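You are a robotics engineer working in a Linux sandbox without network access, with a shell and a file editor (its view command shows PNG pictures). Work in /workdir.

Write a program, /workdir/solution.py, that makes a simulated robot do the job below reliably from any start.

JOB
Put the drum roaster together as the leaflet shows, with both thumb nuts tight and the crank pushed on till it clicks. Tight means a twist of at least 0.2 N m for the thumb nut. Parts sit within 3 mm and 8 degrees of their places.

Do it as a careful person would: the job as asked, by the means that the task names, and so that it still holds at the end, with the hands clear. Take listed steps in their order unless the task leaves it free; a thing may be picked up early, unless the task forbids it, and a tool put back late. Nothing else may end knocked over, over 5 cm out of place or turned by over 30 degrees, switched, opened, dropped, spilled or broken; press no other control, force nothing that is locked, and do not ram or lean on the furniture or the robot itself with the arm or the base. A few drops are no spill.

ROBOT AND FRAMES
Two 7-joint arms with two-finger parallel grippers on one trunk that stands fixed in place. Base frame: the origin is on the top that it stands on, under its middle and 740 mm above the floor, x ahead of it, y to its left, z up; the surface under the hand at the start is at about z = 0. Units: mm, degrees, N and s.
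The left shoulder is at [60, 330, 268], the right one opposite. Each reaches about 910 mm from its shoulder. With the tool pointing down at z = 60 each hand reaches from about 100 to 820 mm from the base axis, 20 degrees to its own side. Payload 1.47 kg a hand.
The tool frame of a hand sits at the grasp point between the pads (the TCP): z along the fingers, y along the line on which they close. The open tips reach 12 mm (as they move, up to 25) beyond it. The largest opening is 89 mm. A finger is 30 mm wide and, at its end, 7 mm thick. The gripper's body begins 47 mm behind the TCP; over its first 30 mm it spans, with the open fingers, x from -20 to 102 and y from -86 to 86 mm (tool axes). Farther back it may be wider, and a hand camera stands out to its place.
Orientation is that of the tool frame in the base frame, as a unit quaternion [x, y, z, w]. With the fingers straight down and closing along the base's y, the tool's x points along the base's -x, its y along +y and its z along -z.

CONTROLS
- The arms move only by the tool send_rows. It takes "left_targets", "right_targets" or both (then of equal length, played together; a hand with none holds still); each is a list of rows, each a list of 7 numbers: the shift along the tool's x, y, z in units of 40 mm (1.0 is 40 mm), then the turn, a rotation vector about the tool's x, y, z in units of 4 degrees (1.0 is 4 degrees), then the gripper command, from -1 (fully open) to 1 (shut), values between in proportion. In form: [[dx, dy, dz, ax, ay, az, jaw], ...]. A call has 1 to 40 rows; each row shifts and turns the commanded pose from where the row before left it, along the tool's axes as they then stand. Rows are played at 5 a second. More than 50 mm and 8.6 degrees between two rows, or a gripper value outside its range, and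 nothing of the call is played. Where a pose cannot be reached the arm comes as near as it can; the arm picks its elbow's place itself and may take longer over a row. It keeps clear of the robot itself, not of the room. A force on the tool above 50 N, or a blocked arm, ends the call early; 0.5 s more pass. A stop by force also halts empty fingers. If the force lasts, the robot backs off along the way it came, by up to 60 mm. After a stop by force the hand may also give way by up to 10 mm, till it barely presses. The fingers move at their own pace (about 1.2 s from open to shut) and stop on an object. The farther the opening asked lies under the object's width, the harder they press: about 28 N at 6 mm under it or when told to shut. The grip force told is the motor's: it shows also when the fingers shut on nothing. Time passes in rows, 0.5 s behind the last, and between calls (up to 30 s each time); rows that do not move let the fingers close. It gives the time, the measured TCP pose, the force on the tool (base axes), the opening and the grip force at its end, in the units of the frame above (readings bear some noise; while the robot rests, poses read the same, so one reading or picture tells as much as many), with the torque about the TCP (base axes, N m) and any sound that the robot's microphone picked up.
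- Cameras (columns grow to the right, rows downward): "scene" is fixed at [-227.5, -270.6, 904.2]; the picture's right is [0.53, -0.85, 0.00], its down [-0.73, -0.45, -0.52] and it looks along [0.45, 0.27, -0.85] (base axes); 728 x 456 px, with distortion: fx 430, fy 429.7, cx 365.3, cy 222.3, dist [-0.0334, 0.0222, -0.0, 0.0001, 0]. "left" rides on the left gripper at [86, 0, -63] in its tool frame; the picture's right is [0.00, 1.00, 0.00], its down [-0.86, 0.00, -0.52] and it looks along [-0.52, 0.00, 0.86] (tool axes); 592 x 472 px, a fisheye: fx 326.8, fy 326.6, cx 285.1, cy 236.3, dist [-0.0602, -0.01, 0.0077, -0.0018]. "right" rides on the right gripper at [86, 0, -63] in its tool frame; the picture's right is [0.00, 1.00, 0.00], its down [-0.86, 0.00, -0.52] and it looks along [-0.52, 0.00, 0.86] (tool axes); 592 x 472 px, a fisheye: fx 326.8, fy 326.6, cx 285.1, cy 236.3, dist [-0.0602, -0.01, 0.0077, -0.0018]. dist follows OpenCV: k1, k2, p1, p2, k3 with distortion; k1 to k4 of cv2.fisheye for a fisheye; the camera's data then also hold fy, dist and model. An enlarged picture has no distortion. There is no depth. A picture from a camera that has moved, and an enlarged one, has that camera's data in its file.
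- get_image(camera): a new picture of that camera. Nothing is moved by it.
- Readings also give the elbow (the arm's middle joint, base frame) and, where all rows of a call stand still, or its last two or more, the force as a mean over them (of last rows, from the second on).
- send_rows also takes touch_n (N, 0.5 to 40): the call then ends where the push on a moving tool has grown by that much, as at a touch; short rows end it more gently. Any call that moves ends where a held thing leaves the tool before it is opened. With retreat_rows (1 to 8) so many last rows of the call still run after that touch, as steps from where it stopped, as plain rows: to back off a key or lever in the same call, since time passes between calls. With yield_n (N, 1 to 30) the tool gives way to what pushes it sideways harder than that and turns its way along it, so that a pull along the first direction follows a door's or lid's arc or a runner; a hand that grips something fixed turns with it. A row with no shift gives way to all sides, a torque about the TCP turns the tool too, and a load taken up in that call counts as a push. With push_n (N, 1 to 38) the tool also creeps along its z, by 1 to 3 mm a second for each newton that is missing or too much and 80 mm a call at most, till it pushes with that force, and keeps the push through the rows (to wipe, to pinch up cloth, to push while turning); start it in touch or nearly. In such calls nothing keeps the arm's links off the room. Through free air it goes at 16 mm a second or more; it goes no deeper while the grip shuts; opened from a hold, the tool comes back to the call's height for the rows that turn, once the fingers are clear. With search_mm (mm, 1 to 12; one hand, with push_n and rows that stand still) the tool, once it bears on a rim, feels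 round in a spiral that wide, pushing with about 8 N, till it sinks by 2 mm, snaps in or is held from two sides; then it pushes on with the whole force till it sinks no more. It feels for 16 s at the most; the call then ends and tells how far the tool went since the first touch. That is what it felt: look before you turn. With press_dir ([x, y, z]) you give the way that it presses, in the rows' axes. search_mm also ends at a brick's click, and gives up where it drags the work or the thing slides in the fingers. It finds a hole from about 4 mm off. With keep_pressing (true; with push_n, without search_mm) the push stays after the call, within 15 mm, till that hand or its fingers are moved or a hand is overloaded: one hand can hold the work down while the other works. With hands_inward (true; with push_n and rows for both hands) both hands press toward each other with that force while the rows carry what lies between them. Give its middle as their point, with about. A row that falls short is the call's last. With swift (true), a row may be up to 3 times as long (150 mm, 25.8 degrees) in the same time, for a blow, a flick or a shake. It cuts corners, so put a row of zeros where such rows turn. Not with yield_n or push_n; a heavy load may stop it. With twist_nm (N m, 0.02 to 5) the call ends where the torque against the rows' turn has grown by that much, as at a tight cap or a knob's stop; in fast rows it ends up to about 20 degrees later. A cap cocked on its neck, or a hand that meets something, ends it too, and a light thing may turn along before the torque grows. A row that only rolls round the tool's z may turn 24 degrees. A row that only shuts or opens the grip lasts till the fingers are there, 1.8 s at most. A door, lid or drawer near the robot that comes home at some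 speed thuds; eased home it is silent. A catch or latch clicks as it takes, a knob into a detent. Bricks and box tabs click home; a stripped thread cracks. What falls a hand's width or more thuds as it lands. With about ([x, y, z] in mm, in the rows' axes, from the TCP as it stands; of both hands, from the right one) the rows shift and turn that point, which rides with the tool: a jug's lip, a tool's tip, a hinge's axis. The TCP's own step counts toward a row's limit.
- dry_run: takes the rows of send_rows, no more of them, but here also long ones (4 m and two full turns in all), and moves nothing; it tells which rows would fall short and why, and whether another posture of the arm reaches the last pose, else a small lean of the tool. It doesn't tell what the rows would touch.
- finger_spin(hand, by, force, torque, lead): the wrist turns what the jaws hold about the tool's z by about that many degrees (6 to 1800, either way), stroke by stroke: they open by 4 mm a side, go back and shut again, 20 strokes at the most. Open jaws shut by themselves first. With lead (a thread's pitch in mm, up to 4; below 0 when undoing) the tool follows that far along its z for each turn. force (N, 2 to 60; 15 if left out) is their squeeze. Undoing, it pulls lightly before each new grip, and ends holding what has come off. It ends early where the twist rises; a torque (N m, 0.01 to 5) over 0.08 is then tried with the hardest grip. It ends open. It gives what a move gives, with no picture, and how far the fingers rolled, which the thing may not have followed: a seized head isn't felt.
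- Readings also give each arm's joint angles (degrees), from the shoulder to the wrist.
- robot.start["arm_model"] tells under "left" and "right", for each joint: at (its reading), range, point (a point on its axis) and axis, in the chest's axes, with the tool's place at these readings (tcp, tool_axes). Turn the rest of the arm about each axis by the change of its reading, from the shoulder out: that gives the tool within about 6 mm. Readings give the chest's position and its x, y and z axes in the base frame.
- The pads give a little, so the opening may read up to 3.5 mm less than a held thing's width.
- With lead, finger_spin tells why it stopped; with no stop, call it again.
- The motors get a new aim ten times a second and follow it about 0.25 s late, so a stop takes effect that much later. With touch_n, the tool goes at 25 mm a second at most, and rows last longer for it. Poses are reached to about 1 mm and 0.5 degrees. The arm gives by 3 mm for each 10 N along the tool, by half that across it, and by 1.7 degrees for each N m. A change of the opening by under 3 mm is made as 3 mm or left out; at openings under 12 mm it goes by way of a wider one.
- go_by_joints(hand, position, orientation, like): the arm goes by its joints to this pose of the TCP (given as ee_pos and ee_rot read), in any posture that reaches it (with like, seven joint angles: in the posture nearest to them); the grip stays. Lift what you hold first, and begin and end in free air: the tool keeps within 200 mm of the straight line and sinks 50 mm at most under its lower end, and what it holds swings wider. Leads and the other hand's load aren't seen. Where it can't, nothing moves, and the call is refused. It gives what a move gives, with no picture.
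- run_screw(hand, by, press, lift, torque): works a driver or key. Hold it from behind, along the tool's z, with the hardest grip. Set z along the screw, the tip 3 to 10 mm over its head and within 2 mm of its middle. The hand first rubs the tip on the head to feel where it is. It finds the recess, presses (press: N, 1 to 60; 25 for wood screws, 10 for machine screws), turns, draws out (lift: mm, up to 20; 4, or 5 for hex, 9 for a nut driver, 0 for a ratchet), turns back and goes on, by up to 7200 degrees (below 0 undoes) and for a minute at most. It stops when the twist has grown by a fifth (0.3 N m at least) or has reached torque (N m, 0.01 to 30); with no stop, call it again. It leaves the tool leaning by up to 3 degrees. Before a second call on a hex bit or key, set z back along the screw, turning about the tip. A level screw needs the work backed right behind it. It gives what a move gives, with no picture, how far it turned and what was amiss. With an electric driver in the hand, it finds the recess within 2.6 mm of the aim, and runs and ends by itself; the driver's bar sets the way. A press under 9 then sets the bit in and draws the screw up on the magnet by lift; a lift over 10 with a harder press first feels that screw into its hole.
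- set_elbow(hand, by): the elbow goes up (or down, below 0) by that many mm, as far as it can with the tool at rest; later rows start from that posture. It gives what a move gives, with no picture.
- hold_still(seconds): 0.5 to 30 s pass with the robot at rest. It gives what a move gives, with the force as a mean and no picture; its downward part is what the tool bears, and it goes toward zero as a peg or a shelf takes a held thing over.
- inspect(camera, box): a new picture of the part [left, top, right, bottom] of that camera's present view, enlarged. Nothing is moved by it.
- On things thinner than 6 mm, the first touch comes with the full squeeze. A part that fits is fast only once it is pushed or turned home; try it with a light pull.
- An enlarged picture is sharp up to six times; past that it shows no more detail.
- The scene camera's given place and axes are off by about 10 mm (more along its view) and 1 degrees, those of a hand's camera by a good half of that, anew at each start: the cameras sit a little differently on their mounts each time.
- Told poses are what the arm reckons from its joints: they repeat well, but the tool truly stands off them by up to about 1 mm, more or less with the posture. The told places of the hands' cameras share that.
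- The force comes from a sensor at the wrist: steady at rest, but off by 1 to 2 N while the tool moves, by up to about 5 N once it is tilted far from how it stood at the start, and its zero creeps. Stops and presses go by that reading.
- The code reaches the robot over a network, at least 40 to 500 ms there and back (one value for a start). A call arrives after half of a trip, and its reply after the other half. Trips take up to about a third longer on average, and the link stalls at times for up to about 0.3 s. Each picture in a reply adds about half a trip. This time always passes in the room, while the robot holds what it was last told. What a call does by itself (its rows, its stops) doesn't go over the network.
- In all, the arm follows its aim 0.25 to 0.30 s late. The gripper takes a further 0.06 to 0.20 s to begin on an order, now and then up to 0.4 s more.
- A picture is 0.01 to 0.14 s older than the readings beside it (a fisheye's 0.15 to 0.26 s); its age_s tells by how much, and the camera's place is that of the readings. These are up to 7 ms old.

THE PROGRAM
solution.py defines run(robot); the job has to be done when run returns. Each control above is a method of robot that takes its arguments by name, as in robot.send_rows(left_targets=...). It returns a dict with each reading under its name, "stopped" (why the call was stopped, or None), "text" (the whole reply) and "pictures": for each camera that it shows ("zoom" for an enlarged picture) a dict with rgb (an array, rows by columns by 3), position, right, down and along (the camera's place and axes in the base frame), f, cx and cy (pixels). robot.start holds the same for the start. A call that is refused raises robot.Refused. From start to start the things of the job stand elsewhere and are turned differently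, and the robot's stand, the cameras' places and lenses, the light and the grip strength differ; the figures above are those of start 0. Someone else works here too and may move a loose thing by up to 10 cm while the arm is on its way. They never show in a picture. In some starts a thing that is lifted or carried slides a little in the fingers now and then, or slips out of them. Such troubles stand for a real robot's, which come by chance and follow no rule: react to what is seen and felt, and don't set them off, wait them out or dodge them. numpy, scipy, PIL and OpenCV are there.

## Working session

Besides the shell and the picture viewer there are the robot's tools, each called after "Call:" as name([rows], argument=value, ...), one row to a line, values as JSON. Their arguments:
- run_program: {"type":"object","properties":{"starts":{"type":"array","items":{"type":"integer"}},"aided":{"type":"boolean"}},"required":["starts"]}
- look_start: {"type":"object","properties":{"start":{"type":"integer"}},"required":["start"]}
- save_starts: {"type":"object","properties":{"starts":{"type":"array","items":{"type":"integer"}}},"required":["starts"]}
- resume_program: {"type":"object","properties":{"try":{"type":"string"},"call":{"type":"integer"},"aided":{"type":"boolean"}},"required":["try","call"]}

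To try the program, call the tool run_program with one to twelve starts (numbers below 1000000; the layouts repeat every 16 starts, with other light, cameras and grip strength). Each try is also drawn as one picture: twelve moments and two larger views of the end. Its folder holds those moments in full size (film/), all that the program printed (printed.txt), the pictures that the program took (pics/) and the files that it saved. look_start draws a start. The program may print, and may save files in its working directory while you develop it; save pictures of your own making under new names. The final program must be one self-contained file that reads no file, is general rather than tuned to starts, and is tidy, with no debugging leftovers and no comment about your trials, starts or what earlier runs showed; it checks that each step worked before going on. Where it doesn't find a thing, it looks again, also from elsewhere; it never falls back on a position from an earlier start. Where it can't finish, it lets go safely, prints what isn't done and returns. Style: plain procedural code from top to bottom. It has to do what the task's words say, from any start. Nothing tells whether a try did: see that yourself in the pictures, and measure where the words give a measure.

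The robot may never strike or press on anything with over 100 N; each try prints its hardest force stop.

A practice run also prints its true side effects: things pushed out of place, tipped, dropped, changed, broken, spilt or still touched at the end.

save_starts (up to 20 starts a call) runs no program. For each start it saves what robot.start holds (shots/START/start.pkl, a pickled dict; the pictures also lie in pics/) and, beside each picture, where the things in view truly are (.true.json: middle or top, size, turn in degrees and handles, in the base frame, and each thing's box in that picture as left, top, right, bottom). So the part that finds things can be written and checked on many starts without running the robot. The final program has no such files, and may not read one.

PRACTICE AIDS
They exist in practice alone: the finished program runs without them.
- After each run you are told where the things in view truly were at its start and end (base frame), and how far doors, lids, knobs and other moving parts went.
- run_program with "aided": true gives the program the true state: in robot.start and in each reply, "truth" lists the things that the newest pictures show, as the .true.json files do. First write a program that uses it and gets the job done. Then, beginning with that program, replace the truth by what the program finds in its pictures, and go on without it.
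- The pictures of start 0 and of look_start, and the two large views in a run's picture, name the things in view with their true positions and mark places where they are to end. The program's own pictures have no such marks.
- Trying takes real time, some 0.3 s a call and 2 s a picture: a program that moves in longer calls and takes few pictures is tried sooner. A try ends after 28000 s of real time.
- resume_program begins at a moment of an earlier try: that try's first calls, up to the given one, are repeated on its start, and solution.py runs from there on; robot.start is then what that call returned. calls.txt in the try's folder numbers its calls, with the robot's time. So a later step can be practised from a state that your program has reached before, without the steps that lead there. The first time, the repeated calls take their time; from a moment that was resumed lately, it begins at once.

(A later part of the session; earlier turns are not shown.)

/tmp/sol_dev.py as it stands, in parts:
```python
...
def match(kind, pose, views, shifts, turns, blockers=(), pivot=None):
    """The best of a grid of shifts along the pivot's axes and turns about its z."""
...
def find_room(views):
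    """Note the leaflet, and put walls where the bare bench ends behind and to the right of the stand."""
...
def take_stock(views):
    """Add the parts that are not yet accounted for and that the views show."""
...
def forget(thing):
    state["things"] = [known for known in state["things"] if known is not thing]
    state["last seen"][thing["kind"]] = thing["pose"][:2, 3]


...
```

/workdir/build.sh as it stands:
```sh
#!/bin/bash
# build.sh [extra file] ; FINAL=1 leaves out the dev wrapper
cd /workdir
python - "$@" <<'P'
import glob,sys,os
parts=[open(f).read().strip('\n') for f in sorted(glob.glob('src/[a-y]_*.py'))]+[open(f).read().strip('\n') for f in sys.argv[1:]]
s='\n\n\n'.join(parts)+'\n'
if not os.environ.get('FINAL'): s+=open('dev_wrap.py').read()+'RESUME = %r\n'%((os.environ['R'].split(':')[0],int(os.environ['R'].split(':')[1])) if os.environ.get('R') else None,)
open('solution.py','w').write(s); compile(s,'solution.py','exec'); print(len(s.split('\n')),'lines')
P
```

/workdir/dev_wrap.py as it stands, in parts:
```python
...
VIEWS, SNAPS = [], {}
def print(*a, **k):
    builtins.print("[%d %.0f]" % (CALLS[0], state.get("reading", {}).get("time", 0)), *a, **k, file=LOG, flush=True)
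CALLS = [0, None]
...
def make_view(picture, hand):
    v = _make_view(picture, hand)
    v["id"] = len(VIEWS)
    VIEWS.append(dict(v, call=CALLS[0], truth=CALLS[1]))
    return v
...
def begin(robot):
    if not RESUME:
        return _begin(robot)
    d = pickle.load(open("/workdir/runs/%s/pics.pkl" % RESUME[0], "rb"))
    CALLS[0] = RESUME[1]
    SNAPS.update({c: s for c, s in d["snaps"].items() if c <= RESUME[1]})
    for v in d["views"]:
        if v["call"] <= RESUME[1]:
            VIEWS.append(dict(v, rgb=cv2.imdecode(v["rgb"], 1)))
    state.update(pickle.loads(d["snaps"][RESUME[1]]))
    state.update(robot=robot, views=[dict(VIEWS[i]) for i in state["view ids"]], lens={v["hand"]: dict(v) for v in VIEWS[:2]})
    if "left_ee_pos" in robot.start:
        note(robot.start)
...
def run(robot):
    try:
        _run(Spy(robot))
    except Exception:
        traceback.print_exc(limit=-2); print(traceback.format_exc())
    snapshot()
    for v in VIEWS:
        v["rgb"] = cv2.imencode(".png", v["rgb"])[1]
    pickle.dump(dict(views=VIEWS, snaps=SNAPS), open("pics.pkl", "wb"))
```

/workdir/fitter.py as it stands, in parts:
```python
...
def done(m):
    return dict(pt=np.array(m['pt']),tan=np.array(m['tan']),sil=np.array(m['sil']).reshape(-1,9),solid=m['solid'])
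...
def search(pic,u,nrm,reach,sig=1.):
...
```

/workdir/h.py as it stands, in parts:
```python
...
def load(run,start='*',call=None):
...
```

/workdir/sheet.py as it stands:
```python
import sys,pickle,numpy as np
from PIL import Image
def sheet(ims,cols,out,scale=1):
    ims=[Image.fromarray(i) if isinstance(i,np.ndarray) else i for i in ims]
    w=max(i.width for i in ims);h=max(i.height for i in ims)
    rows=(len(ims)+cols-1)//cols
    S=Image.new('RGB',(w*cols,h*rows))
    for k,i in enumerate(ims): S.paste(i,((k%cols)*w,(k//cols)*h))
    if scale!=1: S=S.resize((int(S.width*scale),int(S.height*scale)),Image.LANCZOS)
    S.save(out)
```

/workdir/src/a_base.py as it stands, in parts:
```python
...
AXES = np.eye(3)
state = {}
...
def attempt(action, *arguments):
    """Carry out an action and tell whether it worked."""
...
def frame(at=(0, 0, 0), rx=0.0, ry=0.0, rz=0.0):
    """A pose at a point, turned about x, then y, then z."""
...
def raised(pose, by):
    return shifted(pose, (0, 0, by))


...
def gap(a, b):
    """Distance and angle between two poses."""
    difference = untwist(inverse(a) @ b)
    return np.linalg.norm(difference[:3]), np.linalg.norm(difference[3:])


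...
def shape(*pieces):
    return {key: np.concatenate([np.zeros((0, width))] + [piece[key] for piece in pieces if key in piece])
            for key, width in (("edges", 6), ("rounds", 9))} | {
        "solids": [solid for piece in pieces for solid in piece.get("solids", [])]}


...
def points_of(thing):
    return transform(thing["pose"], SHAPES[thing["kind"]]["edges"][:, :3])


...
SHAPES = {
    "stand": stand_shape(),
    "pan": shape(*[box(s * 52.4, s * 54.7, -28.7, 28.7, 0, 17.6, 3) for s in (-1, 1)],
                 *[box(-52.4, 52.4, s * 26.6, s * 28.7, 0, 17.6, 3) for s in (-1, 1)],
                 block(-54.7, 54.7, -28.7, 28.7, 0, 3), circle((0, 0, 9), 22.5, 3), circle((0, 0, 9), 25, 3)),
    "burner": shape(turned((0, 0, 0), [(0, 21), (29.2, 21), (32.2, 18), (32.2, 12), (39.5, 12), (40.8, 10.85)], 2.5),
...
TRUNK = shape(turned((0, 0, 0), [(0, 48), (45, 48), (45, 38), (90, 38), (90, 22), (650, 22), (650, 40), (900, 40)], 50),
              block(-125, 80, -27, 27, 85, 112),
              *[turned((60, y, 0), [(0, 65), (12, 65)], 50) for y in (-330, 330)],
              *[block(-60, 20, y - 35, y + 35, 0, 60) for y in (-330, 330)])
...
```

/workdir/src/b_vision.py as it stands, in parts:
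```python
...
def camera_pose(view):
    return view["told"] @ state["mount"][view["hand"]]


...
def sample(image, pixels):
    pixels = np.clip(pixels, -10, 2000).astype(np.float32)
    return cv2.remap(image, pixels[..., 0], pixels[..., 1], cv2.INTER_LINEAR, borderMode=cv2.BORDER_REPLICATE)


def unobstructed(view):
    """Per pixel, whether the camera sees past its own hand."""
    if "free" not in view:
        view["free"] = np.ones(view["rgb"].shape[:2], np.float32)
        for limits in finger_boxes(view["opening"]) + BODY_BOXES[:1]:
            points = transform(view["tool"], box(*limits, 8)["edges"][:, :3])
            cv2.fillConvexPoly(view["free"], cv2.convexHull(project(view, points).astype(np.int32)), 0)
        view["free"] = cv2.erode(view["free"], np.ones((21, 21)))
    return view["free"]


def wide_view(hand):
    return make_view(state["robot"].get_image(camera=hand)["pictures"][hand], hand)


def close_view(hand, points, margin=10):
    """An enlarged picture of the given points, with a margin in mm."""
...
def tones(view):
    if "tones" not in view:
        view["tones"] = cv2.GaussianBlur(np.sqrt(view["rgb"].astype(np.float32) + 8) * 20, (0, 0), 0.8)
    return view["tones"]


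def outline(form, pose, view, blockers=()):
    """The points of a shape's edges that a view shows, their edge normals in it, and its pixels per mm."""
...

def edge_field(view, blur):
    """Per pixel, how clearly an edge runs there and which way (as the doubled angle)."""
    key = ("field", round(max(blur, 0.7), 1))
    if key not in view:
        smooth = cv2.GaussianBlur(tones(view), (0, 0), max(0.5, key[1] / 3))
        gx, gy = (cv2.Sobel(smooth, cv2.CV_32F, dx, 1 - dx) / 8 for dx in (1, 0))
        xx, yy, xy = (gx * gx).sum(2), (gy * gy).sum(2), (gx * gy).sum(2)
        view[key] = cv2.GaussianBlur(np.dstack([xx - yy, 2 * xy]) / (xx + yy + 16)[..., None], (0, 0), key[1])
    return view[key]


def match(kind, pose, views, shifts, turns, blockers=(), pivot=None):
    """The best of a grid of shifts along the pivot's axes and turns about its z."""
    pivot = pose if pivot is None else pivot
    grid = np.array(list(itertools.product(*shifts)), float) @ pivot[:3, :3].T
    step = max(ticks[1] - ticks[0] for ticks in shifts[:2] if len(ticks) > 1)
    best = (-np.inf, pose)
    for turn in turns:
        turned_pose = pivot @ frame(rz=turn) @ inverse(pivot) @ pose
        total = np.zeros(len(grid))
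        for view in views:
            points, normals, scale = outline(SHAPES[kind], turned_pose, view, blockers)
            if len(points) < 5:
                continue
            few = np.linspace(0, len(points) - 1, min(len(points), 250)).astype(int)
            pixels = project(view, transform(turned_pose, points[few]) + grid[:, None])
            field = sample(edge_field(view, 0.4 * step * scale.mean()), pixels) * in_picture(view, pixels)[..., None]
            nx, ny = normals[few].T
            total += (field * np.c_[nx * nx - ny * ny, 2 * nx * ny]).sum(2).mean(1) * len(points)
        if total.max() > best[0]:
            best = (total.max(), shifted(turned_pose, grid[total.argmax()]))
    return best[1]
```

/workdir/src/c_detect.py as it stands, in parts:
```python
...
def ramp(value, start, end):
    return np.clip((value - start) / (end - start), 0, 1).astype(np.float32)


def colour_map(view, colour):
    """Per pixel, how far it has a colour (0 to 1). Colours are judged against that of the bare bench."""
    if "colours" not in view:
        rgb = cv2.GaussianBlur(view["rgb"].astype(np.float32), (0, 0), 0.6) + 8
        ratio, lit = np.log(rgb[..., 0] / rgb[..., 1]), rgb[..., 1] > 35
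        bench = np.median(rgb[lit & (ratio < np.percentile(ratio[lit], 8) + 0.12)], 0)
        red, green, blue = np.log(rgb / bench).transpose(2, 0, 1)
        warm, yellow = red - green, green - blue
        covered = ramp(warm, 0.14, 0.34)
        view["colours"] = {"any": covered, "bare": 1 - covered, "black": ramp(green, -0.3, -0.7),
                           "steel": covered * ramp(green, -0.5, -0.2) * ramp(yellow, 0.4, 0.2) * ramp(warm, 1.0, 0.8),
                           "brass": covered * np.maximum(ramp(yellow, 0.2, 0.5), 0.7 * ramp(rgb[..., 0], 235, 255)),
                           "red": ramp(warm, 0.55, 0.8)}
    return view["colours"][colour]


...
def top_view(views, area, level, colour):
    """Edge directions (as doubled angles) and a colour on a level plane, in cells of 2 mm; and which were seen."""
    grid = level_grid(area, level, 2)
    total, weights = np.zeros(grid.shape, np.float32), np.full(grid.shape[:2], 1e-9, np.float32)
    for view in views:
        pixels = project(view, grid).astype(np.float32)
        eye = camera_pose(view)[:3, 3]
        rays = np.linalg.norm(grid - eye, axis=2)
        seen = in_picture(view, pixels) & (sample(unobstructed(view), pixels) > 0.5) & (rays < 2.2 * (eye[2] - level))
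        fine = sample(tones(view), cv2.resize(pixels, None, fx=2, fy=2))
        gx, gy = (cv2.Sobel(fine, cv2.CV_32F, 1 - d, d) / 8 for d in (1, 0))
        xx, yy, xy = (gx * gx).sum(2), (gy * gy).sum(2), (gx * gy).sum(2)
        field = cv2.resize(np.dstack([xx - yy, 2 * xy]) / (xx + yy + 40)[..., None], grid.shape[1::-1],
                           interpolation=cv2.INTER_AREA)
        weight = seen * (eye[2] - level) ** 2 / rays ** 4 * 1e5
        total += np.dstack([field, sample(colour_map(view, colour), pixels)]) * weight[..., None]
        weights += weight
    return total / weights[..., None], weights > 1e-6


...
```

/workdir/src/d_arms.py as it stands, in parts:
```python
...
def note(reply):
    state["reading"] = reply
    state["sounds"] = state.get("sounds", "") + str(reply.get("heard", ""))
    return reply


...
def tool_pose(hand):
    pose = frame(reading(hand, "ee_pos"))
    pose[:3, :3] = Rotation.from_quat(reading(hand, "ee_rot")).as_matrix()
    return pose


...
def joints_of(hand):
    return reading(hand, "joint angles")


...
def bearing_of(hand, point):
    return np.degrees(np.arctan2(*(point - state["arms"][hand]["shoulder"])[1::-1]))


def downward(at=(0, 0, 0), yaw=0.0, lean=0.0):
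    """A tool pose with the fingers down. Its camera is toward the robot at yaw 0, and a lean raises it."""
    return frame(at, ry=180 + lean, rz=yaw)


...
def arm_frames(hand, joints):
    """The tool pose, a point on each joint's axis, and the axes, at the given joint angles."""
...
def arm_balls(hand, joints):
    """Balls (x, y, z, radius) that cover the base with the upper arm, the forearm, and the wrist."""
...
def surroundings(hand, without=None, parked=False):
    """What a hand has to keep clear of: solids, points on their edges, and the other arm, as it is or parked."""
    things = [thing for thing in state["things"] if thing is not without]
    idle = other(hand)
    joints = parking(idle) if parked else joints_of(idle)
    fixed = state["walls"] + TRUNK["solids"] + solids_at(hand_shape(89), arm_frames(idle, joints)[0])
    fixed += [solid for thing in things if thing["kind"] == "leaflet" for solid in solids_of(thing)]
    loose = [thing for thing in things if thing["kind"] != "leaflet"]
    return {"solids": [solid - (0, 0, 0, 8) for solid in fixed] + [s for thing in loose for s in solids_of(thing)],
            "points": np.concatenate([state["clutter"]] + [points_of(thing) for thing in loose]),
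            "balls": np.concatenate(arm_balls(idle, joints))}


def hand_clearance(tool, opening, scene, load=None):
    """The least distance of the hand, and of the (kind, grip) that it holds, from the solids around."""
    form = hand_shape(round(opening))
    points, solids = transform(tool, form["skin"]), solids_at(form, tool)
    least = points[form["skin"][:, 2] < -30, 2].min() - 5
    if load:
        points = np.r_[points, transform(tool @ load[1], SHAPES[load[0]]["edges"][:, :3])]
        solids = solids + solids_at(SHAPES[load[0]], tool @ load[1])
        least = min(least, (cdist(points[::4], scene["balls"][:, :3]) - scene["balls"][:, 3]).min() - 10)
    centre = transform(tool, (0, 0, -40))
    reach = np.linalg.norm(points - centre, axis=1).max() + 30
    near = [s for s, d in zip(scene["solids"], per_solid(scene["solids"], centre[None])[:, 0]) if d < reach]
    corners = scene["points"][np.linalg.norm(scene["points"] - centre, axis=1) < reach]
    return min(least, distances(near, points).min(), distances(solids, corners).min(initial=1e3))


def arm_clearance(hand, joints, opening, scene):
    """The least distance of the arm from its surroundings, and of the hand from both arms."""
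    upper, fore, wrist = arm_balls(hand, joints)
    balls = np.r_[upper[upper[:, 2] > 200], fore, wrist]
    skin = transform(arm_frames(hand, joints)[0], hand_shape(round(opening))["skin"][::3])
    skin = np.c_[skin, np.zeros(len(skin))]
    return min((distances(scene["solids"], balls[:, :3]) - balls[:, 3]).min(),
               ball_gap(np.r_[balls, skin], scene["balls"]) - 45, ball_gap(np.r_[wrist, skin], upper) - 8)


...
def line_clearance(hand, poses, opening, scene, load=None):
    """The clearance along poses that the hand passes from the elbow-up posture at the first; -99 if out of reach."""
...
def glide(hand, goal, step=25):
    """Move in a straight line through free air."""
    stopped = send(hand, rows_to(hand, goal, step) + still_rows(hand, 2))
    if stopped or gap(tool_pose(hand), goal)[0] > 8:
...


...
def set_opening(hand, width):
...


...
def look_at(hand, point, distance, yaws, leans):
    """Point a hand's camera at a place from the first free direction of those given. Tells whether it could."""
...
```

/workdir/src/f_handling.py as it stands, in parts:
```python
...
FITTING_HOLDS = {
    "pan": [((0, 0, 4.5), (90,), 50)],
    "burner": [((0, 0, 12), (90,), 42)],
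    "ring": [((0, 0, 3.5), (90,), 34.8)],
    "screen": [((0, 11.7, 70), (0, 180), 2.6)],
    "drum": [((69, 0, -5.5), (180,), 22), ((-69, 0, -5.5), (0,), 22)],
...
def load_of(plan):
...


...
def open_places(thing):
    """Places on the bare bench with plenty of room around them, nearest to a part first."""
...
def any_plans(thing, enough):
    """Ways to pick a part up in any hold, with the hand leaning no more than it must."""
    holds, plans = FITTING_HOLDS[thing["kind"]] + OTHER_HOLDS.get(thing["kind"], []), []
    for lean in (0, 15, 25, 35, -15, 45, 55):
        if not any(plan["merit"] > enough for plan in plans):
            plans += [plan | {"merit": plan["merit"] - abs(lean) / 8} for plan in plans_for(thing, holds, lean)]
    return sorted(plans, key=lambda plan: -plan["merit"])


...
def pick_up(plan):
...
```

```bash
cd /workdir && cat > ed.py <<'E'
def sub(f,a,b):
    s=open(f).read(); assert s.count(a)==1,(f,a,s.count(a)); open(f,'w').write(s.replace(a,b))
def swap(f,name,text):
    """replace a top-level def"""
    import re
    s=open(f).read()
    m=re.search(r'^def %s\(.*?(?=^\S|\Z)'%name,s[:],re.S|re.M)
    a=s.index('def %s('%name) if s.startswith('def %s('%name) else s.index('\ndef %s('%name)+1
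    m=re.search(r'\n\n\n',s[a:]); b=a+m.start() if m else len(s)
    open(f,'w').write(s[:a]+text.strip('\n')+(s[b:] or '\n') if text.strip() else s[:a]+s[b+3:])
E
python - <<'E'
from ed import *
sub('src/c_detect.py','''        view["colours"] = {"any": covered, "bare": 1 - covered, "black": ramp(green, -0.3, -0.7),
                           "steel": covered * ramp(green, -0.5, -0.2) * ramp(yellow, 0.4, 0.2) * ramp(warm, 1.0, 0.8),
                           "brass": covered * np.maximum(ramp(yellow, 0.2, 0.5), 0.7 * ramp(rgb[..., 0], 235, 255)),
                           "red": ramp(warm, 0.55, 0.8)}
    return view["colours"][colour]''','''        maps = {"any": covered, "bare": 1 - covered, "black": ramp(green, -0.3, -0.7), "red": ramp(warm, 0.55, 0.8),
                "steel": covered * ramp(green, -0.5, -0.2) * ramp(yellow, 0.4, 0.2) * ramp(warm, 1.0, 0.8),
                "brass": covered * np.maximum(ramp(yellow, 0.2, 0.5), 0.7 * ramp(rgb[..., 0], 235, 255))}
        view["colours"] = {name: np.uint8(255 * share) for name, share in maps.items()}
    return view["colours"][colour] / np.float32(255)''')
sub('src/b_vision.py','np.ones(view["rgb"].shape[:2], np.float32)','np.ones(view["rgb"].shape[:2], np.uint8)')
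swap('src/b_vision.py','edge_field','''
def edge_field(view, blur):
    """Per pixel, how clearly an edge runs there and which way (as the doubled angle)."""
    smooth = cv2.GaussianBlur(tones(view), (0, 0), max(0.5, blur / 3))
    gx, gy = (cv2.Sobel(smooth, cv2.CV_32F, dx, 1 - dx) / 8 for dx in (1, 0))
    xx, yy, xy = (np.einsum("ijk,ijk->ij", a, b) for a, b in ((gx, gx), (gy, gy), (gx, gy)))
    return cv2.GaussianBlur(np.dstack([xx - yy, 2 * xy]) / (xx + yy + 16)[..., None], (0, 0), max(blur, 0.7))
''')
sub('src/b_vision.py','''    best = (-np.inf, pose)
''','''    fields = [edge_field(view, 0.4 * step * view["f"] / gap(camera_pose(view), pose)[0]) for view in views]
    best = (-np.inf, pose)
''')
sub('src/b_vision.py','''        for view in views:
            points, normals, scale = outline(SHAPES[kind], turned_pose, view, blockers)''','''        for view, edges in zip(views, fields):
            points, normals, _ = outline(SHAPES[kind], turned_pose, view, blockers)''')
sub('src/b_vision.py','sample(edge_field(view, 0.4 * step * scale.mean()), pixels)','sample(edges, pixels)')
sub('src/c_detect.py','''        xx, yy, xy = (gx * gx).sum(2), (gy * gy).sum(2), (gx * gy).sum(2)''','''        xx, yy, xy = (np.einsum("ijk,ijk->ij", a, b) for a, b in ((gx, gx), (gy, gy), (gx, gy)))''')
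sub('src/d_arms.py','''    loose = [thing''','''    balls = np.concatenate(arm_balls(idle, joints))
    balls[:, 3] += np.where(balls[:, 2] < 200, 16, 32)
    loose = [thing''')
sub('src/d_arms.py','''"balls": np.concatenate(arm_balls(idle, joints))}''','''"balls": balls}''')
sub('src/d_arms.py','''scene["balls"]) - 45,''','''scene["balls"]),''')
sub('src/d_arms.py','''scene["balls"][:, 3]).min() - 10)''','''scene["balls"][:, 3]).min() + 6)''')
sub('src/f_handling.py','(0, 15, 25, 35, -15, 45, 55)','(0, 15, -15, 25, -25, 35, 45, 55)')
sub('dev_wrap.py','''VIEWS.append(dict(v, call=CALLS[0], truth=CALLS[1]))''','''VIEWS.append(dict(v, call=CALLS[0], truth=CALLS[1], rgb=cv2.imencode(".png", v["rgb"], [cv2.IMWRITE_PNG_COMPRESSION, 1])[1]))''')
sub('dev_wrap.py','''VIEWS.append(dict(v, rgb=cv2.imdecode(v["rgb"], 1)))''','''VIEWS.append(v)
    full = lambda v: dict(v, rgb=cv2.imdecode(v["rgb"], 1))''')
sub('dev_wrap.py','''[dict(VIEWS[i]) for i in state["view ids"]], lens={v["hand"]: dict(v)''','''[full(VIEWS[i]) for i in state["view ids"]], lens={v["hand"]: full(v)''')
sub('dev_wrap.py','''    for v in VIEWS:
        v["rgb"] = cv2.imencode(".png", v["rgb"])[1]
''','')
E
python - <<'E'
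import resource
exec(open('h.py').read())
m=lambda s: print(s,resource.getrusage(0).ru_maxrss//1024,'MB',round(time.process_time(),1))
V=load(18,20,call=70)
m('load')
state['things']=state['things'][:1]
find_room(state['views']); m('room')
_p=print; print=lambda *a:None
take_stock(state['views']); print=_p; m('stock'); print(len(state['things']))
ring=loose('ring')[0]
P=any_plans(ring,9); print([(p['hand'],round(p['merit'])) for p in P][:8]); m('plans')
state['reading']['left_joint angles']=[-43.2,-17.2,-1.4,106.5,-0.5,90.9,0.6]
sc=surroundings('right'); sc['solids']=TRUNK['solids'][:1]
print(arm_clearance('right',np.array([73.7, 11.0, 4.1, 113.7, -1.0, 55.4, 130.6]),15,sc))
E
cat > x2.py <<'E'
def run(robot):
    begin(robot)
    rng=np.random.default_rng(int(abs(robot.start["left_ee_pos"][0])*10))
    def drop(thing):
        kind=thing["kind"]
        plans=any_plans(thing,9)
        if not plans: return
        plan=plans[0]; hand=plan["hand"]
        places=[p for p in open_places(thing) if 300<np.linalg.norm((p-state["arms"][hand]["shoulder"])[:2])<520 and p[0]>130 and abs(p[1]-state["stand"]["pose"][1,3])<380]
        pick_up(plan)
        for _ in range(30):
            p=places[rng.integers(len(places))]
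            T=downward((*p[:2],rng.uniform(150,220) if kind!="drum" else 110),rng.uniform(0,360),rng.uniform(30,100) if kind!="drum" else 5)
            if line_clearance(hand,[T],40,surroundings(hand,thing),load_of(plan))>15 and attempt(travel,hand,T,load_of(plan),thing): break
        at=(tool_pose(hand)@plan["grip"])[:3,3]
        set_opening(hand,85); plan["held"]=False; state["plan"]=None
        note(robot.hold_still(seconds=3))
        forget(thing)
        c=at*(1,1,0)
        for i,(yaw,lean,d) in enumerate(((120,20,360),(240,20,360),(90,10,240),(200,0,240),(290,20,240))):
            if not look_at(hand,c,d,bearing_of(hand,c)+yaw+np.array([0,30,-30,60,-60]),(lean,25)): continue
            wide_view(hand)
            T=[t for t in CALLS[1] if t["name"].endswith(kind) and "mill" not in t["name"] and not any(np.linalg.norm(points_of(o).mean(0)-t["centre"])<15 for o in loose(kind))]
            if T:
                t=min(T,key=lambda t:np.linalg.norm(t["centre"]-c)); c=np.array(t["centre"])
                r=max(t["size"])/2
                close_view(hand,c+r*np.r_[AXES,-AXES],16)
                print("DATA",kind,t["centre"],t["yaw"],t["tilt"],t["size"])
        state["things"].append({"kind":"drum rest" if kind in("screen","pan","crank") else "drum" if kind=="drum" else "burner","pose":frame(c*(1,1,kind=="drum")),"seated":1})
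    for thing in sorted([t for t in state["things"] if t["kind"] in FITTING_HOLDS],key=lambda t:t["kind"]=="drum"):
        if not attempt(drop,thing):
            if state["plan"]:
                h=state["plan"]["hand"]; state["plan"]=None; attempt(back_off,h)
E
./build.sh x2.py
```

```text
load 139 MB 0.8
walls 640.0 390.0 leaflet [ 480.48 -119.27] -100.0 0.9306203126907349
room 341 MB 3.3
stock 397 MB 21.7
13
[('left', -2), ('left', -3), ('left', -4), ('left', -4), ('left', -5)]
plans 397 MB 23.8
8.213582576209248
1636 lines
```

Call:
run_program(starts=[2,3,5,9,20], aided=true)

```text
start 2: the program ran to its end; ended at 556 s after 366 calls; force stops 0; side effects: roaster drum is still touched; roaster cap0 was dropped, not set down; roaster cap1 was dropped, not set down; roaster crown was dropped, not set down; picture: runs/020_start2/film.png
truly, at the start (base frame, mm): chaff pan middle [147.0, -150.0, 9.0], turned -49.0 degrees; spirit burner middle [424.0, 247.0, 21.0], turned -113.0 degrees; flame ring middle [348.0, -425.0, 9.0], turned 88.0 degrees; wind screen middle [206.0, 26.0, 48.0], turned -120.0 degrees; roasting drum middle [389.0, -312.0, 52.0], turned -75.0 degrees; bearing cap middle [307.0, 31.0, 7.0], turned 139.0 degrees; bearing cap middle [426.0, 70.0, 7.0], turned -144.0 degrees; thumb nut middle [287.0, 117.0, 7.0], turned 141.0 degrees; thumb nut middle [158.0, 150.0, 7.0], turned 167.0 degrees; roaster crank middle [185.0, -381.0, 11.0], turned 74.0 degrees; leaflet middle [581.0, -2.0, 133.0], turned -86.0 degrees; drum rest middle [380.0, -315.0, 6.0], turned -75.0 degrees
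truly, at the end (base frame, mm): chaff pan middle [90.0, -5.0, 9.0], turned -96.0 degrees; spirit burner middle [489.0, 299.0, 21.0], turned -118.0 degrees; flame ring middle [180.0, 78.0, 9.0], turned 0.0 degrees; wind screen middle [499.0, -506.0, 13.0], turned 150.0 degrees; roasting drum middle [389.0, -312.0, 122.0], turned -75.0 degrees; bearing cap middle [174.0, -25.0, 7.0], turned -166.0 degrees; bearing cap middle [200.0, 233.0, 7.0], turned 173.0 degrees; thumb nut middle [323.0, 34.0, 7.0], turned 110.0 degrees; thumb nut middle [469.0, -409.0, 7.0], turned -39.0 degrees; roaster crank middle [616.0, -321.0, 11.0], turned -100.0 degrees; drum rest middle [380.0, -315.0, 6.0], turned -75.0 degrees; leaflet middle [581.0, -2.0, 133.0], turned -86.0 degrees; burr spindle middle [389.0, 493.0, 67.0], turned -86.0 degrees; leaflet middle [575.0, 668.0, 133.0], turned -86.0 degrees; drilled block middle [389.0, 493.0, 10.0], turned -86.0 degrees; grounds drawer middle [246.0, 472.0, 22.0], turned -86.0 degrees
Traceback (most recent call last):
  File "numpy/random/_generator.pyx", line 677, in numpy.random._generator.Generator.integers
  File "numpy/random/_bounded_integers.pyx", line 1334, in numpy.random._bounded_integers._rand_int64
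ValueError: high <= 0

start 3: the program ran to its end; ended at 615 s after 405 calls; force stops 0; side effects: roaster drum is still touched; roaster cap0 was dropped, not set down; roaster crown was dropped, not set down; roaster pan was dropped, not set down; roaster cap1 was dropped, not set down; roaster burner was dropped, not set down; picture: runs/020_start3/film.png
truly, at the start (base frame, mm): chaff pan middle [164.0, -11.0, 9.0], turned 74.0 degrees; spirit burner middle [301.0, 232.0, 21.0], turned -113.0 degrees; flame ring middle [427.0, -126.0, 9.0], turned -92.0 degrees; wind screen middle [435.0, 189.0, 48.0], turned -46.0 degrees; roasting drum middle [300.0, -244.0, 52.0], turned -95.0 degrees; bearing cap middle [450.0, -11.0, 7.0], turned -24.0 degrees; bearing cap middle [194.0, 166.0, 7.0], turned -29.0 degrees; thumb nut middle [138.0, -233.0, 7.0], turned 85.0 degrees; thumb nut middle [241.0, -15.0, 7.0], turned 108.0 degrees; roaster crank middle [161.0, -400.0, 11.0], turned 51.0 degrees; leaflet middle [591.0, -87.0, 133.0], turned -96.0 degrees; drum rest middle [292.0, -243.0, 6.0], turned -95.0 degrees
truly, at the end (base frame, mm): 
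Traceback (most recent call last):
  File "numpy/random/_generator.pyx", line 677, in numpy.random._generator.Generator.integers
  File "numpy/random/_bounded_integers.pyx", line 1334, in numpy.random._bounded_integers._rand_int64
ValueError: high <= 0

start 5: the program ran to its end; ended at 503 s after 328 calls; force stops 0; side effects: roaster cap0 was dropped, not set down; roaster cap1 was dropped, not set down; roaster burner was dropped, not set down; roaster pan was dropped, not set down; picture: runs/020_start5/film.png
truly, at the start (base frame, mm): chaff pan middle [173.0, -83.0, 9.0], turned 29.0 degrees; spirit burner middle [170.0, 154.0, 21.0], turned 176.0 degrees; flame ring middle [201.0, -321.0, 9.0], turned -164.0 degrees; wind screen middle [246.0, 323.0, 48.0], turned 163.0 degrees; roasting drum middle [320.0, -212.0, 52.0], turned -90.0 degrees; bearing cap middle [332.0, 166.0, 7.0], turned -176.0 degrees; bearing cap middle [428.0, 44.0, 7.0], turned -17.0 degrees; thumb nut middle [192.0, 68.0, 7.0], turned 127.0 degrees; thumb nut middle [55.0, 153.0, 7.0], turned 55.0 degrees; roaster crank middle [405.0, -327.0, 11.0], turned -21.0 degrees; leaflet middle [571.0, -81.0, 133.0], turned -90.0 degrees; drum rest middle [312.0, -212.0, 6.0], turned -90.0 degrees
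truly, at the end (base frame, mm):

start 9: the program ran to its end; ended at 604 s after 413 calls; force stops 0; side effects: roaster drum is still touched; roaster burner was dropped, not set down; roaster crown was dropped, not set down; roaster cap0 was dropped, not set down; roaster cap1 was dropped, not set down; roaster pan was dropped, not set down; picture: runs/020_start9/film.png
truly, at the start (base frame, mm): chaff pan middle [133.0, -79.0, 9.0], turned 80.0 degrees; spirit burner middle [438.0, 118.0, 21.0], turned 177.0 degrees; flame ring middle [216.0, 104.0, 9.0], turned 110.0 degrees; wind screen middle [41.0, 158.0, 48.0], turned 138.0 degrees; roasting drum middle [343.0, -313.0, 52.0], turned -103.0 degrees; bearing cap middle [278.0, 112.0, 7.0], turned -148.0 degrees; bearing cap middle [270.0, 193.0, 7.0], turned 105.0 degrees; thumb nut middle [417.0, -128.0, 7.0], turned 177.0 degrees; thumb nut middle [138.0, 29.0, 7.0], turned 0.0 degrees; roaster crank middle [280.0, -460.0, 11.0], turned 23.0 degrees; leaflet middle [602.0, -109.0, 133.0], turned -96.0 degrees; mill crank middle [405.0, 398.0, 15.0], turned -6.0 degrees; wooden crank grip middle [283.0, 410.0, 19.0], turned -96.0 degrees
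truly, at the end (base frame, mm): 
Traceback (most recent call last):
  File "numpy/random/_generator.pyx", line 677, in numpy.random._generator.Generator.integers
  File "numpy/random/_bounded_integers.pyx", line 1334, in numpy.random._bounded_integers._rand_int64
ValueError: high <= 0

start 20: the program ran to its end; ended at 663 s after 369 calls; force stops 0; side effects: roaster drum is still touched; roaster cap1 was dropped, not set down; roaster burner was dropped, not set down; roaster cap0 was dropped, not set down; roaster crown was dropped, not set down; picture: runs/020_start20/film.png
truly, at the start (base frame, mm): chaff pan middle [157.0, 159.0, 9.0], turned -65.0 degrees; spirit burner middle [232.0, -60.0, 21.0], turned -119.0 degrees; flame ring middle [101.0, -227.0, 9.0], turned -16.0 degrees; wind screen middle [419.0, 192.0, 48.0], turned 56.0 degrees; roasting drum middle [305.0, -311.0, 52.0], turned -97.0 degrees; bearing cap middle [141.0, -20.0, 7.0], turned -36.0 degrees; bearing cap middle [322.0, 35.0, 7.0], turned 162.0 degrees; thumb nut middle [186.0, -214.0, 7.0], turned -136.0 degrees; thumb nut middle [163.0, -98.0, 7.0], turned -21.0 degrees; roaster crank middle [11.0, -191.0, 11.0], turned 106.0 degrees; drum rest middle [297.0, -310.0, 6.0], turned -97.0 degrees; leaflet middle [573.0, -134.0, 133.0], turned -100.0 degrees
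truly, at the end (base frame, mm): 
Traceback (most recent call last):
  File "numpy/random/_generator.pyx", line 677, in numpy.random._generator.Generator.integers
  File "numpy/random/_bounded_integers.pyx", line 1334, in numpy.random._bounded_integers._rand_int64
ValueError: high <= 0
```

```bash
cd /workdir; for s in 2 3 5 9 20; do echo == $s; cat runs/020_start$s/printed.txt | tail -3; grep 'Trouble\|HELD' runs/020_start$s/log.txt | grep -v HELD | cut -c1-120;  grep DATA runs/020_start$s/log.txt | awk '{k=$4 $5 $6; if (k!=p) printf "%s %s %s%s%s t%s; ", $1,$4,$5,$6,$7,$9; p=k}' | sed 's/\.0//g'; echo; done
```

```text
== 2
  File "numpy/random/_generator.pyx", line 677, in numpy.random._generator.Generator.integers
  File "numpy/random/_bounded_integers.pyx", line 1334, in numpy.random._bounded_integers._rand_int64
ValueError: high <= 0
[135 210] Trouble: the burner is not where it was.
[249 381] Trouble: it found no way there; nothing moved.
[90 screen [499,-506,13] t90; [129 pan [90,-5,9] t0; [159 crank [616,-321,11] t88; [202 cap [200,233,7] t0; [222 cap [174,-25,7] t0; [259 nut [469,-409,7] t0; [296 nut [323,34,7] t0; [335 ring [180,78,9] t0; 
== 3
  File "numpy/random/_generator.pyx", line 677, in numpy.random._generator.Generator.integers
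  File "numpy/random/_bounded_integers.pyx", line 1334, in numpy.random._bounded_integers._rand_int64
ValueError: high <= 0
[75 115] Trouble: it found no way there; nothing moved.
[151 230] Trouble: it found no way there; nothing moved.
[327 500] Trouble: it found no way there; nothing moved.
[84 screen [465,123,13] t90; [126 pan [487,-571,9] t0; [159 burner [387,230,21] t90; [196 crank [455,-443,11] t88; [233 cap [319,192,8] t90; [275 cap [588,-341,8] t90; [299 nut [552,195,164] t94; [374 ring [427,-126,9] t0; 
== 5
[75 114] Trouble: it found no way there; nothing moved.
[154 229] Trouble: it found no way there; nothing moved.
[323 494] Trouble: no free way for the left hand.
[324 498] Trouble: no free way for the left hand.
[325 501] Trouble: no free way for the left hand.
[83 screen [572,357,13] t90; [124 pan [460,242,223] t48; [162 burner [170,154,21] t0; [195 crank [405,-327,11] t87; [228 cap [332,166,7] t0; [303 nut [55,153,7] t0; 
== 9
  File "numpy/random/_generator.pyx", line 677, in numpy.random._generator.Generator.integers
  File "numpy/random/_bounded_integers.pyx", line 1334, in numpy.random._bounded_integers._rand_int64
ValueError: high <= 0
[79 119] Trouble: the left hand was stopped: stopped (left hand): the arm was blocked (hand on something outside); the c
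[81 125] Trouble: it found no way there; nothing moved.
[89 screen [566,204,13] t90; [149 burner [335,314,21] t0; [189 crank [539,-477,11] t88; [235 cap [457,-396,8] t90; [273 cap [204,57,7] t0; [311 nut [446,-272,7] t180; [348 nut [485,-17,197] t45; [383 ring [216,104,9] t0; 
== 20
  File "numpy/random/_generator.pyx", line 677, in numpy.random._generator.Generator.integers
  File "numpy/random/_bounded_integers.pyx", line 1334, in numpy.random._bounded_integers._rand_int64
ValueError: high <= 0
[158 288] Trouble: it found no way there; nothing moved.
[186 339] Trouble: no free way for the right hand.
[201 367] Trouble: it found no way there; nothing moved.
[83 screen [535,232,13] t90; [124 pan [516,-479,9] t0; [166 burner [347,110,21] t90; [216 cap [265,-21,12] t11; [255 cap [384,266,184] t55; [293 nut [186,-214,7] t0; [314 nut [163,-98,7] t0; [353 ring [101,-227,9] t0; 
```

```bash
cd /workdir && for s in 2 3 5 9 20; do grep -B1 '  !' runs/020_start$s/log.txt | grep -v '^--' | python -c "
import sys,re
for l in sys.stdin: print(re.sub(r'(\d+)\.\d+',r'\1',re.sub(r'F \[.*?\] T \[.*?\]','',l.strip())).replace('go_by_joints refused it found no way there; nothing moved','')[:130])"; done; awk -F'[][ ]' '$2>=76 && $2<=80' runs/020_start9/log.txt | cut -c1-220; awk -F'[][ ]' '$2>=132 && $2<=135' runs/020_start2/log.txt | cut -c1-150
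```

```text
[249 381]   grip nut [ 0  0 -0 -0 -0.    0] 0 [-1.   1 -0 -0 -0  1] 0
[249 381]   !  [156, 102, 177] [57, 21, 0, 104, 37, 91, -141]
[75 115]   grip screen [ 0 -0  0  0 -0 -0] 0 [ 0 -0  0  0 -0 -0] 0
[75 115]   !  [540, 313, 190] [-5, -7, 0, 143, -97, 2, 100]
[151 230]   grip burner [-0 -0  0  0  0.    0] 0 [-0 -0  0  0  0.   0] 0
[151 230]   !  [540, 313, 193] [-18, -1, 0, 148, 110, 60, -148]
[327 500]   grip nut [ 0  0  0 -0  0.    0] 0 [-0  1  0 -0.   0.   0] 0
[327 500]   !  [156, -142, 215] [56, -2, 0, 144, 99, 62, -140]
[75 114]   grip screen [0 0 0 0 0 0] 0 [-0  1.   0 -0  0.   0] 0
[75 114]   !  [372, 359, 176] [23, -1, 0, 136, -39, 86, 146]
[154 229]   grip burner [ 0  0  -0  0 -0.    0] 0 [ 0  0 -0  0.  -0.   0] 0
[154 229]   !  [132, -0, 198] [64, 12, 0, 110, 17, 101, -160]
[81 125]    . go_b l 0  [330, 230, 340]  w 2 [ 20 -37   0 131   0  86  20] [ 20 -37   0 131   0  86  20] stops so far: 1
[81 125]   !  [468, 289, 269] [23, -33, -9, 151, 130, -3, -134]
[158 288]    . go_b l 0  [232, -59, 270]  w 41 [ 59 -10   6 120   1  69  55] [ 60 -10   5 120   1  69  55]
[158 288]   !  [420, 82, 162] [3, 37, 0, 106, 59, 107, -149]
[201 367]    . go_b l 0  [154, -31, 270]  w 54 [ 63 -10   6 119   9  83  31] [ 65 -10   5 119   9  83  31]
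[201 367]   !  [228, 58, 165] [70, 5, 0, 123, -16, 88, 160]
[76 111]   grip screen [ 0.34  0.04 -0.08 -0.02  0.07 -0.25] 0.68 [ 2.1 -0.3 -0.1 -0.1 -0.  -0.3] 0.73
[77 114] HELD wind screen [-19.6 -11.8  56.4  15. ] [310. 242. 284.]
[77 114]    . go_b l 0  [329.8, 230.3, 340.3] F [-0.4, 0.0, -1.3] T [-0.01, -0.07, -0.02] w 2.8 [ 20 -37   0 131   0  86  20] [ 20 -37   0 131   0  86  20]
[78 118] HELD wind screen [-19.5 -10.9  55.1 106. ] [557. 210. 251.]
[78 118]    . go_b l 0  [564.2, 265.9, 269.9] F [-0.7, -0.3, -1.3] T [-0.03, 0.07, -0.12] w 2.8 [ -21   42    2   83   66  120 -131] [ -20   42    1   83   66  121 -131]
[79 119]    . go_b l 0  [564.4, 267.2, 184.8] F [-0.4, 0.1, -0.7] T [0.03, 0.04, -0.15] w 2.8 [ -20   52    2   81   63  118 -138] [ -19   52    0   81   63  117 -139] the left wrist leant on something, up to 45 N stops 
[79 119] Trouble: the left hand was stopped: stopped (left hand): the arm was blocked (hand on something outside); the commanded pose is now the measured one.
[80 120]    . go_b l 0  [563.6, 267.7, 270.1] F [-0.7, 0.1, -1.3] T [-0.01, 0.06, -0.12] w 2.8 [ -22   43    3   83   66  120 -131] [ -21   43    2   83   66  121 -131] stops so far: 1
[132 207]    . send l 2  [423.7, 247.2, 105.8] F [-0.3, 0.0, 0.1] T [0.01, -0.05, 0.01] w 53.6  
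[133 207]   sight burner [ 0.05  0.57  0.18  0.11 -0.    0.  ] 0.77
[134 210] TRUTH spirit burner [489.0, 299.0, 21.0] -118.0 0
[134 210]    . send l 10 {'touch_n': 6} [423.7, 246.1, 60.7] F [-0.3, -0.2, 0.3] T [0.05, -0.06, 0.01] w 53.6  
[135 210]   sight burner [-2.27  1.81 -0.03  0.    0.01  0.  ] 0.03
[135 210] Trouble: the burner is not where it was.
```

```bash
cd /workdir && cat > data.py <<'E'
import re
def samples(run,starts):
    for s in starts:
        V=load(run,s); by={v['call']:v for v in V}
        for l in open(f'runs/{run:03d}_start{s}/log.txt'):
            m=re.match(r'\[(\d+) \d+\] DATA (\w+) (\[.*?\]) (\S+) (\S+)',l)
            if m: yield s,int(m[1]),m[2],np.array(eval(m[3])),float(m[4]),int(m[5]),by[int(m[1])-1],by[int(m[1])]
E
python - <<'E'
exec(open('h.py').read()); exec(open('data.py').read())
ims=[];seen={}
for s,c,k,p,yaw,tilt,w,z in samples(20,(2,3,5,9,20)):
    key=(s,k,tuple(p)); seen[key]=seen.get(key,0)+1
    if seen[key]==3 and p[2]<40 and (tilt>0 or (k=='ring' and s==2)):
        im=z['rgb'].copy(); cv2.putText(im,f'{s}:{c} {k} {tilt}',(5,35),0,1.2,(255,255,0),2); ims.append(im)
sheet(ims,5,'v/a.png',0.48)
E
```

```text
(no output)
```

View /workdir/v/a.png

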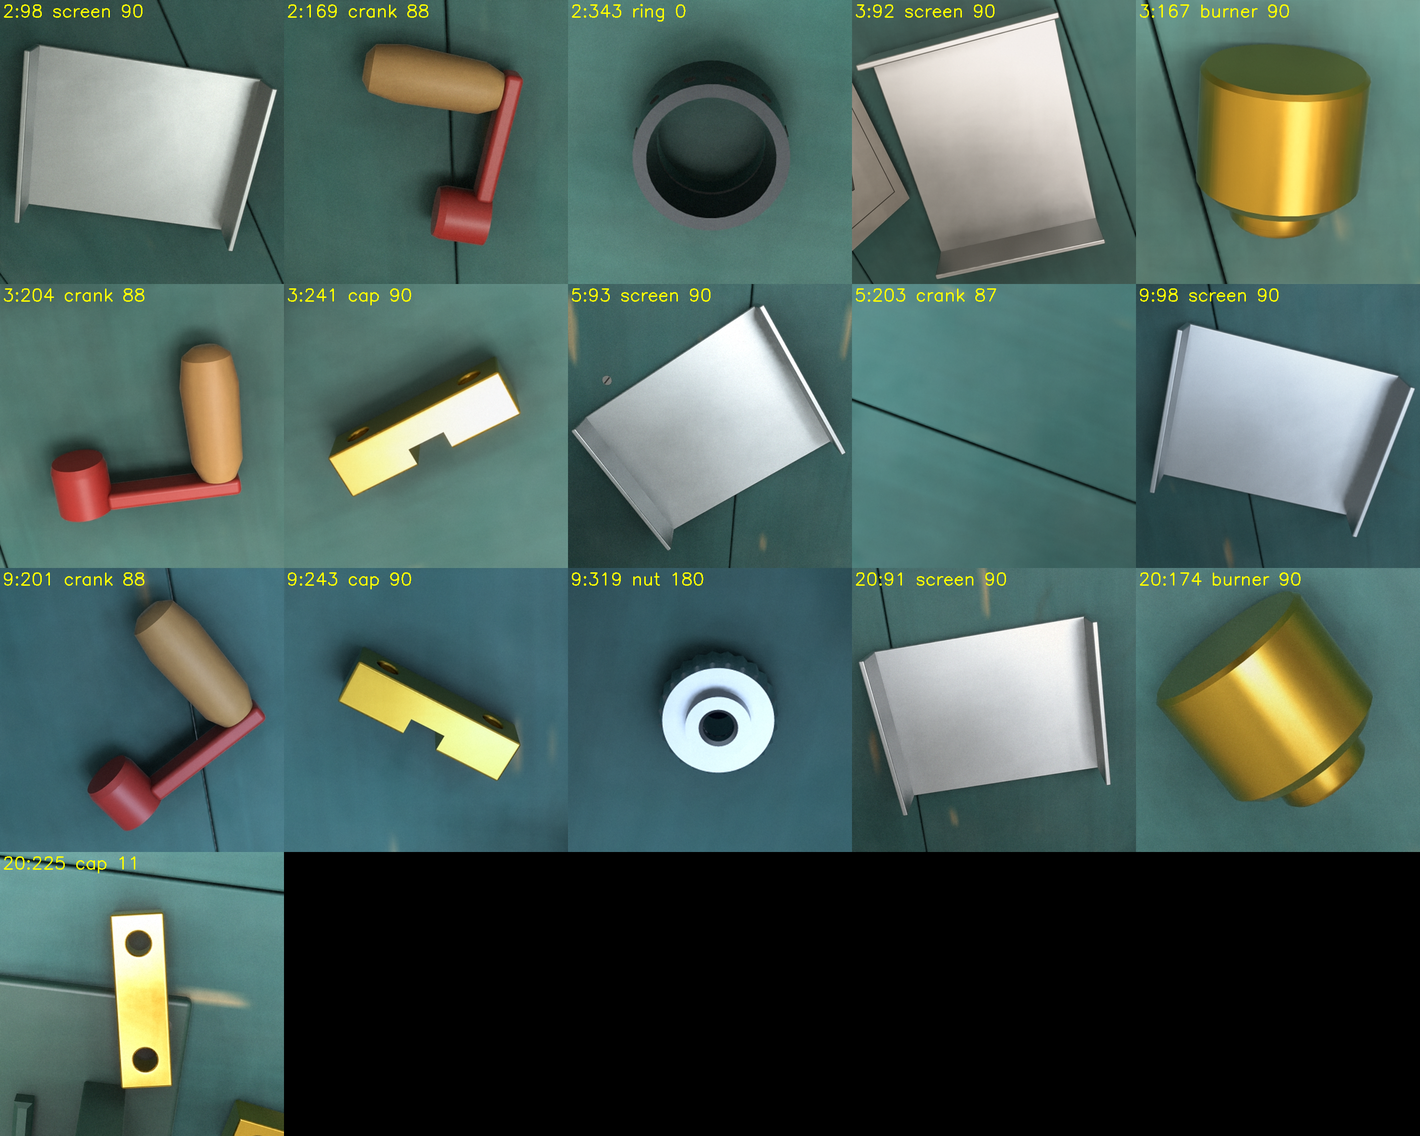

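```bash
cd /workdir && cp x2.py x_drop.py && cat > x2.py <<'E'
def run(robot):
    note(robot.start); state.update(robot=robot,jaw={'left':1.0,'right':-1.0},arms=pickle.loads(pickle.load(open('/workdir/runs/020_start3/pics.pkl','rb'))['snaps'].popitem()[1])['arms'],views=[])
    hand='left'
    glide(hand,raised(tool_pose(hand),200))
    q0=joints_of(hand)
    for goal in ([-5,-7,0,143,-97,2,100],[-18,-1,0,148,110,60,-148],[23,-1,0,136,-39,86,146],[64,12,0,110,17,101,-160]):
        goal=np.array(goal,float)+(0,-12,0,-12,0,0,0)
        for n in (1,2,4):
            ok=True; done=[joints_of(hand)]
            for q in np.linspace(q0,goal,n+1)[1:]:
                ok=attempt(go_to,hand,arm_frames(hand,q)[0],q)
                if not ok: break
                done.append(q)
            P=np.array([arm_frames(hand,q)[0][:3,3] for q in np.linspace(q0,goal,21)])
            print("RES",goal,n,ok,len(done)-1,'dev',np.linalg.norm(P-np.linspace(P[0],P[-1],21),axis=1).max().round(),'sink',(min(P[0,2],P[-1,2])-P[:,2].min()).round(),abs(goal-q0).round())
            for q in done[::-1][1:]: attempt(go_to,hand,arm_frames(hand,q)[0],q)
            if ok: break
E
./build.sh x2.py; python - <<'E'
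exec(open('h.py').read()); exec(open('data.py').read())
ims=[]
for s,c,k,p,yaw,tilt,w,z in samples(20,(2,9)):
    if (k=='ring' and s==2 and len(ims)<4) or (k=='nut' and tilt==180 and len(ims)<8):
        im=z['rgb']; ims.append(np.uint8(255*np.clip(im/ (110 if k=='ring' else 255),0,1)**.6))
sheet(ims,4,'v/a.png',0.6)
E
```

```text
1620 lines
```

View /workdir/v/a.png

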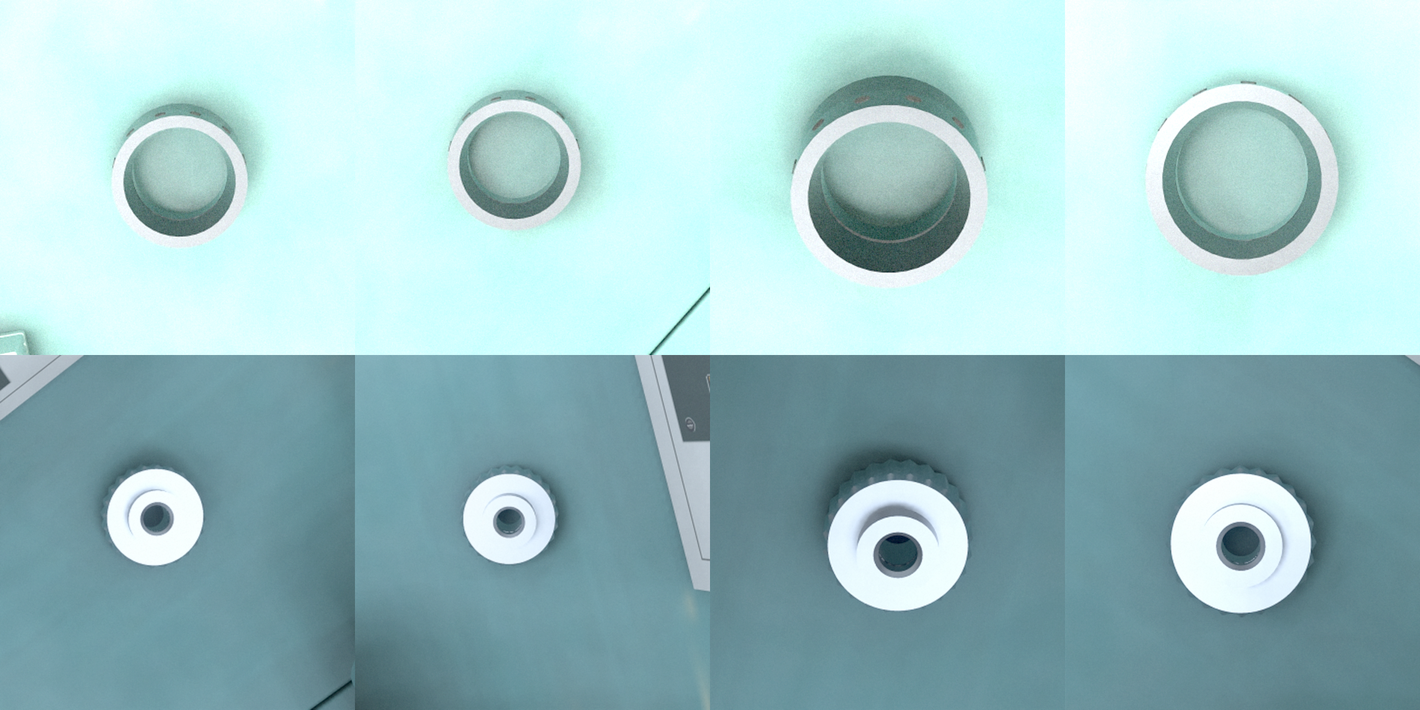

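Call:
resume_program(try="020_start3", call=75)

```text
start 3: the program ran to its end; ended at 156 s after 19 calls; force stops 0; side effects: roaster screen is still touched; picture: runs/021_start3/film.png
truly, at the start (base frame, mm): chaff pan middle [164.0, -11.0, 9.0], turned 74.0 degrees; spirit burner middle [301.0, 232.0, 21.0], turned -113.0 degrees; flame ring middle [427.0, -126.0, 9.0], turned -92.0 degrees; wind screen middle [435.0, 189.0, 48.0], turned -46.0 degrees; roasting drum middle [300.0, -244.0, 52.0], turned -95.0 degrees; bearing cap middle [450.0, -11.0, 7.0], turned -24.0 degrees; bearing cap middle [194.0, 166.0, 7.0], turned -29.0 degrees; thumb nut middle [138.0, -233.0, 7.0], turned 85.0 degrees; thumb nut middle [241.0, -15.0, 7.0], turned 108.0 degrees; roaster crank middle [161.0, -400.0, 11.0], turned 51.0 degrees; leaflet middle [591.0, -87.0, 133.0], turned -96.0 degrees; drum rest middle [292.0, -243.0, 6.0], turned -95.0 degrees
truly, at the end (base frame, mm): chaff pan middle [164.0, -11.0, 9.0], turned 74.0 degrees; spirit burner middle [301.0, 232.0, 21.0], turned -113.0 degrees; flame ring middle [427.0, -126.0, 9.0], turned -92.0 degrees; wind screen middle [435.0, 189.0, 318.0], turned -46.0 degrees; roasting drum middle [300.0, -244.0, 52.0], turned -95.0 degrees; bearing cap middle [450.0, -11.0, 7.0], turned -24.0 degrees; bearing cap middle [194.0, 166.0, 7.0], turned -29.0 degrees; thumb nut middle [138.0, -233.0, 7.0], turned 85.0 degrees; thumb nut middle [241.0, -15.0, 7.0], turned 108.0 degrees; roaster crank middle [161.0, -400.0, 11.0], turned 51.0 degrees; leaflet middle [591.0, -87.0, 133.0], turned -96.0 degrees; mill crank middle [390.0, 422.0, 15.0], turned -4.0 degrees
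```

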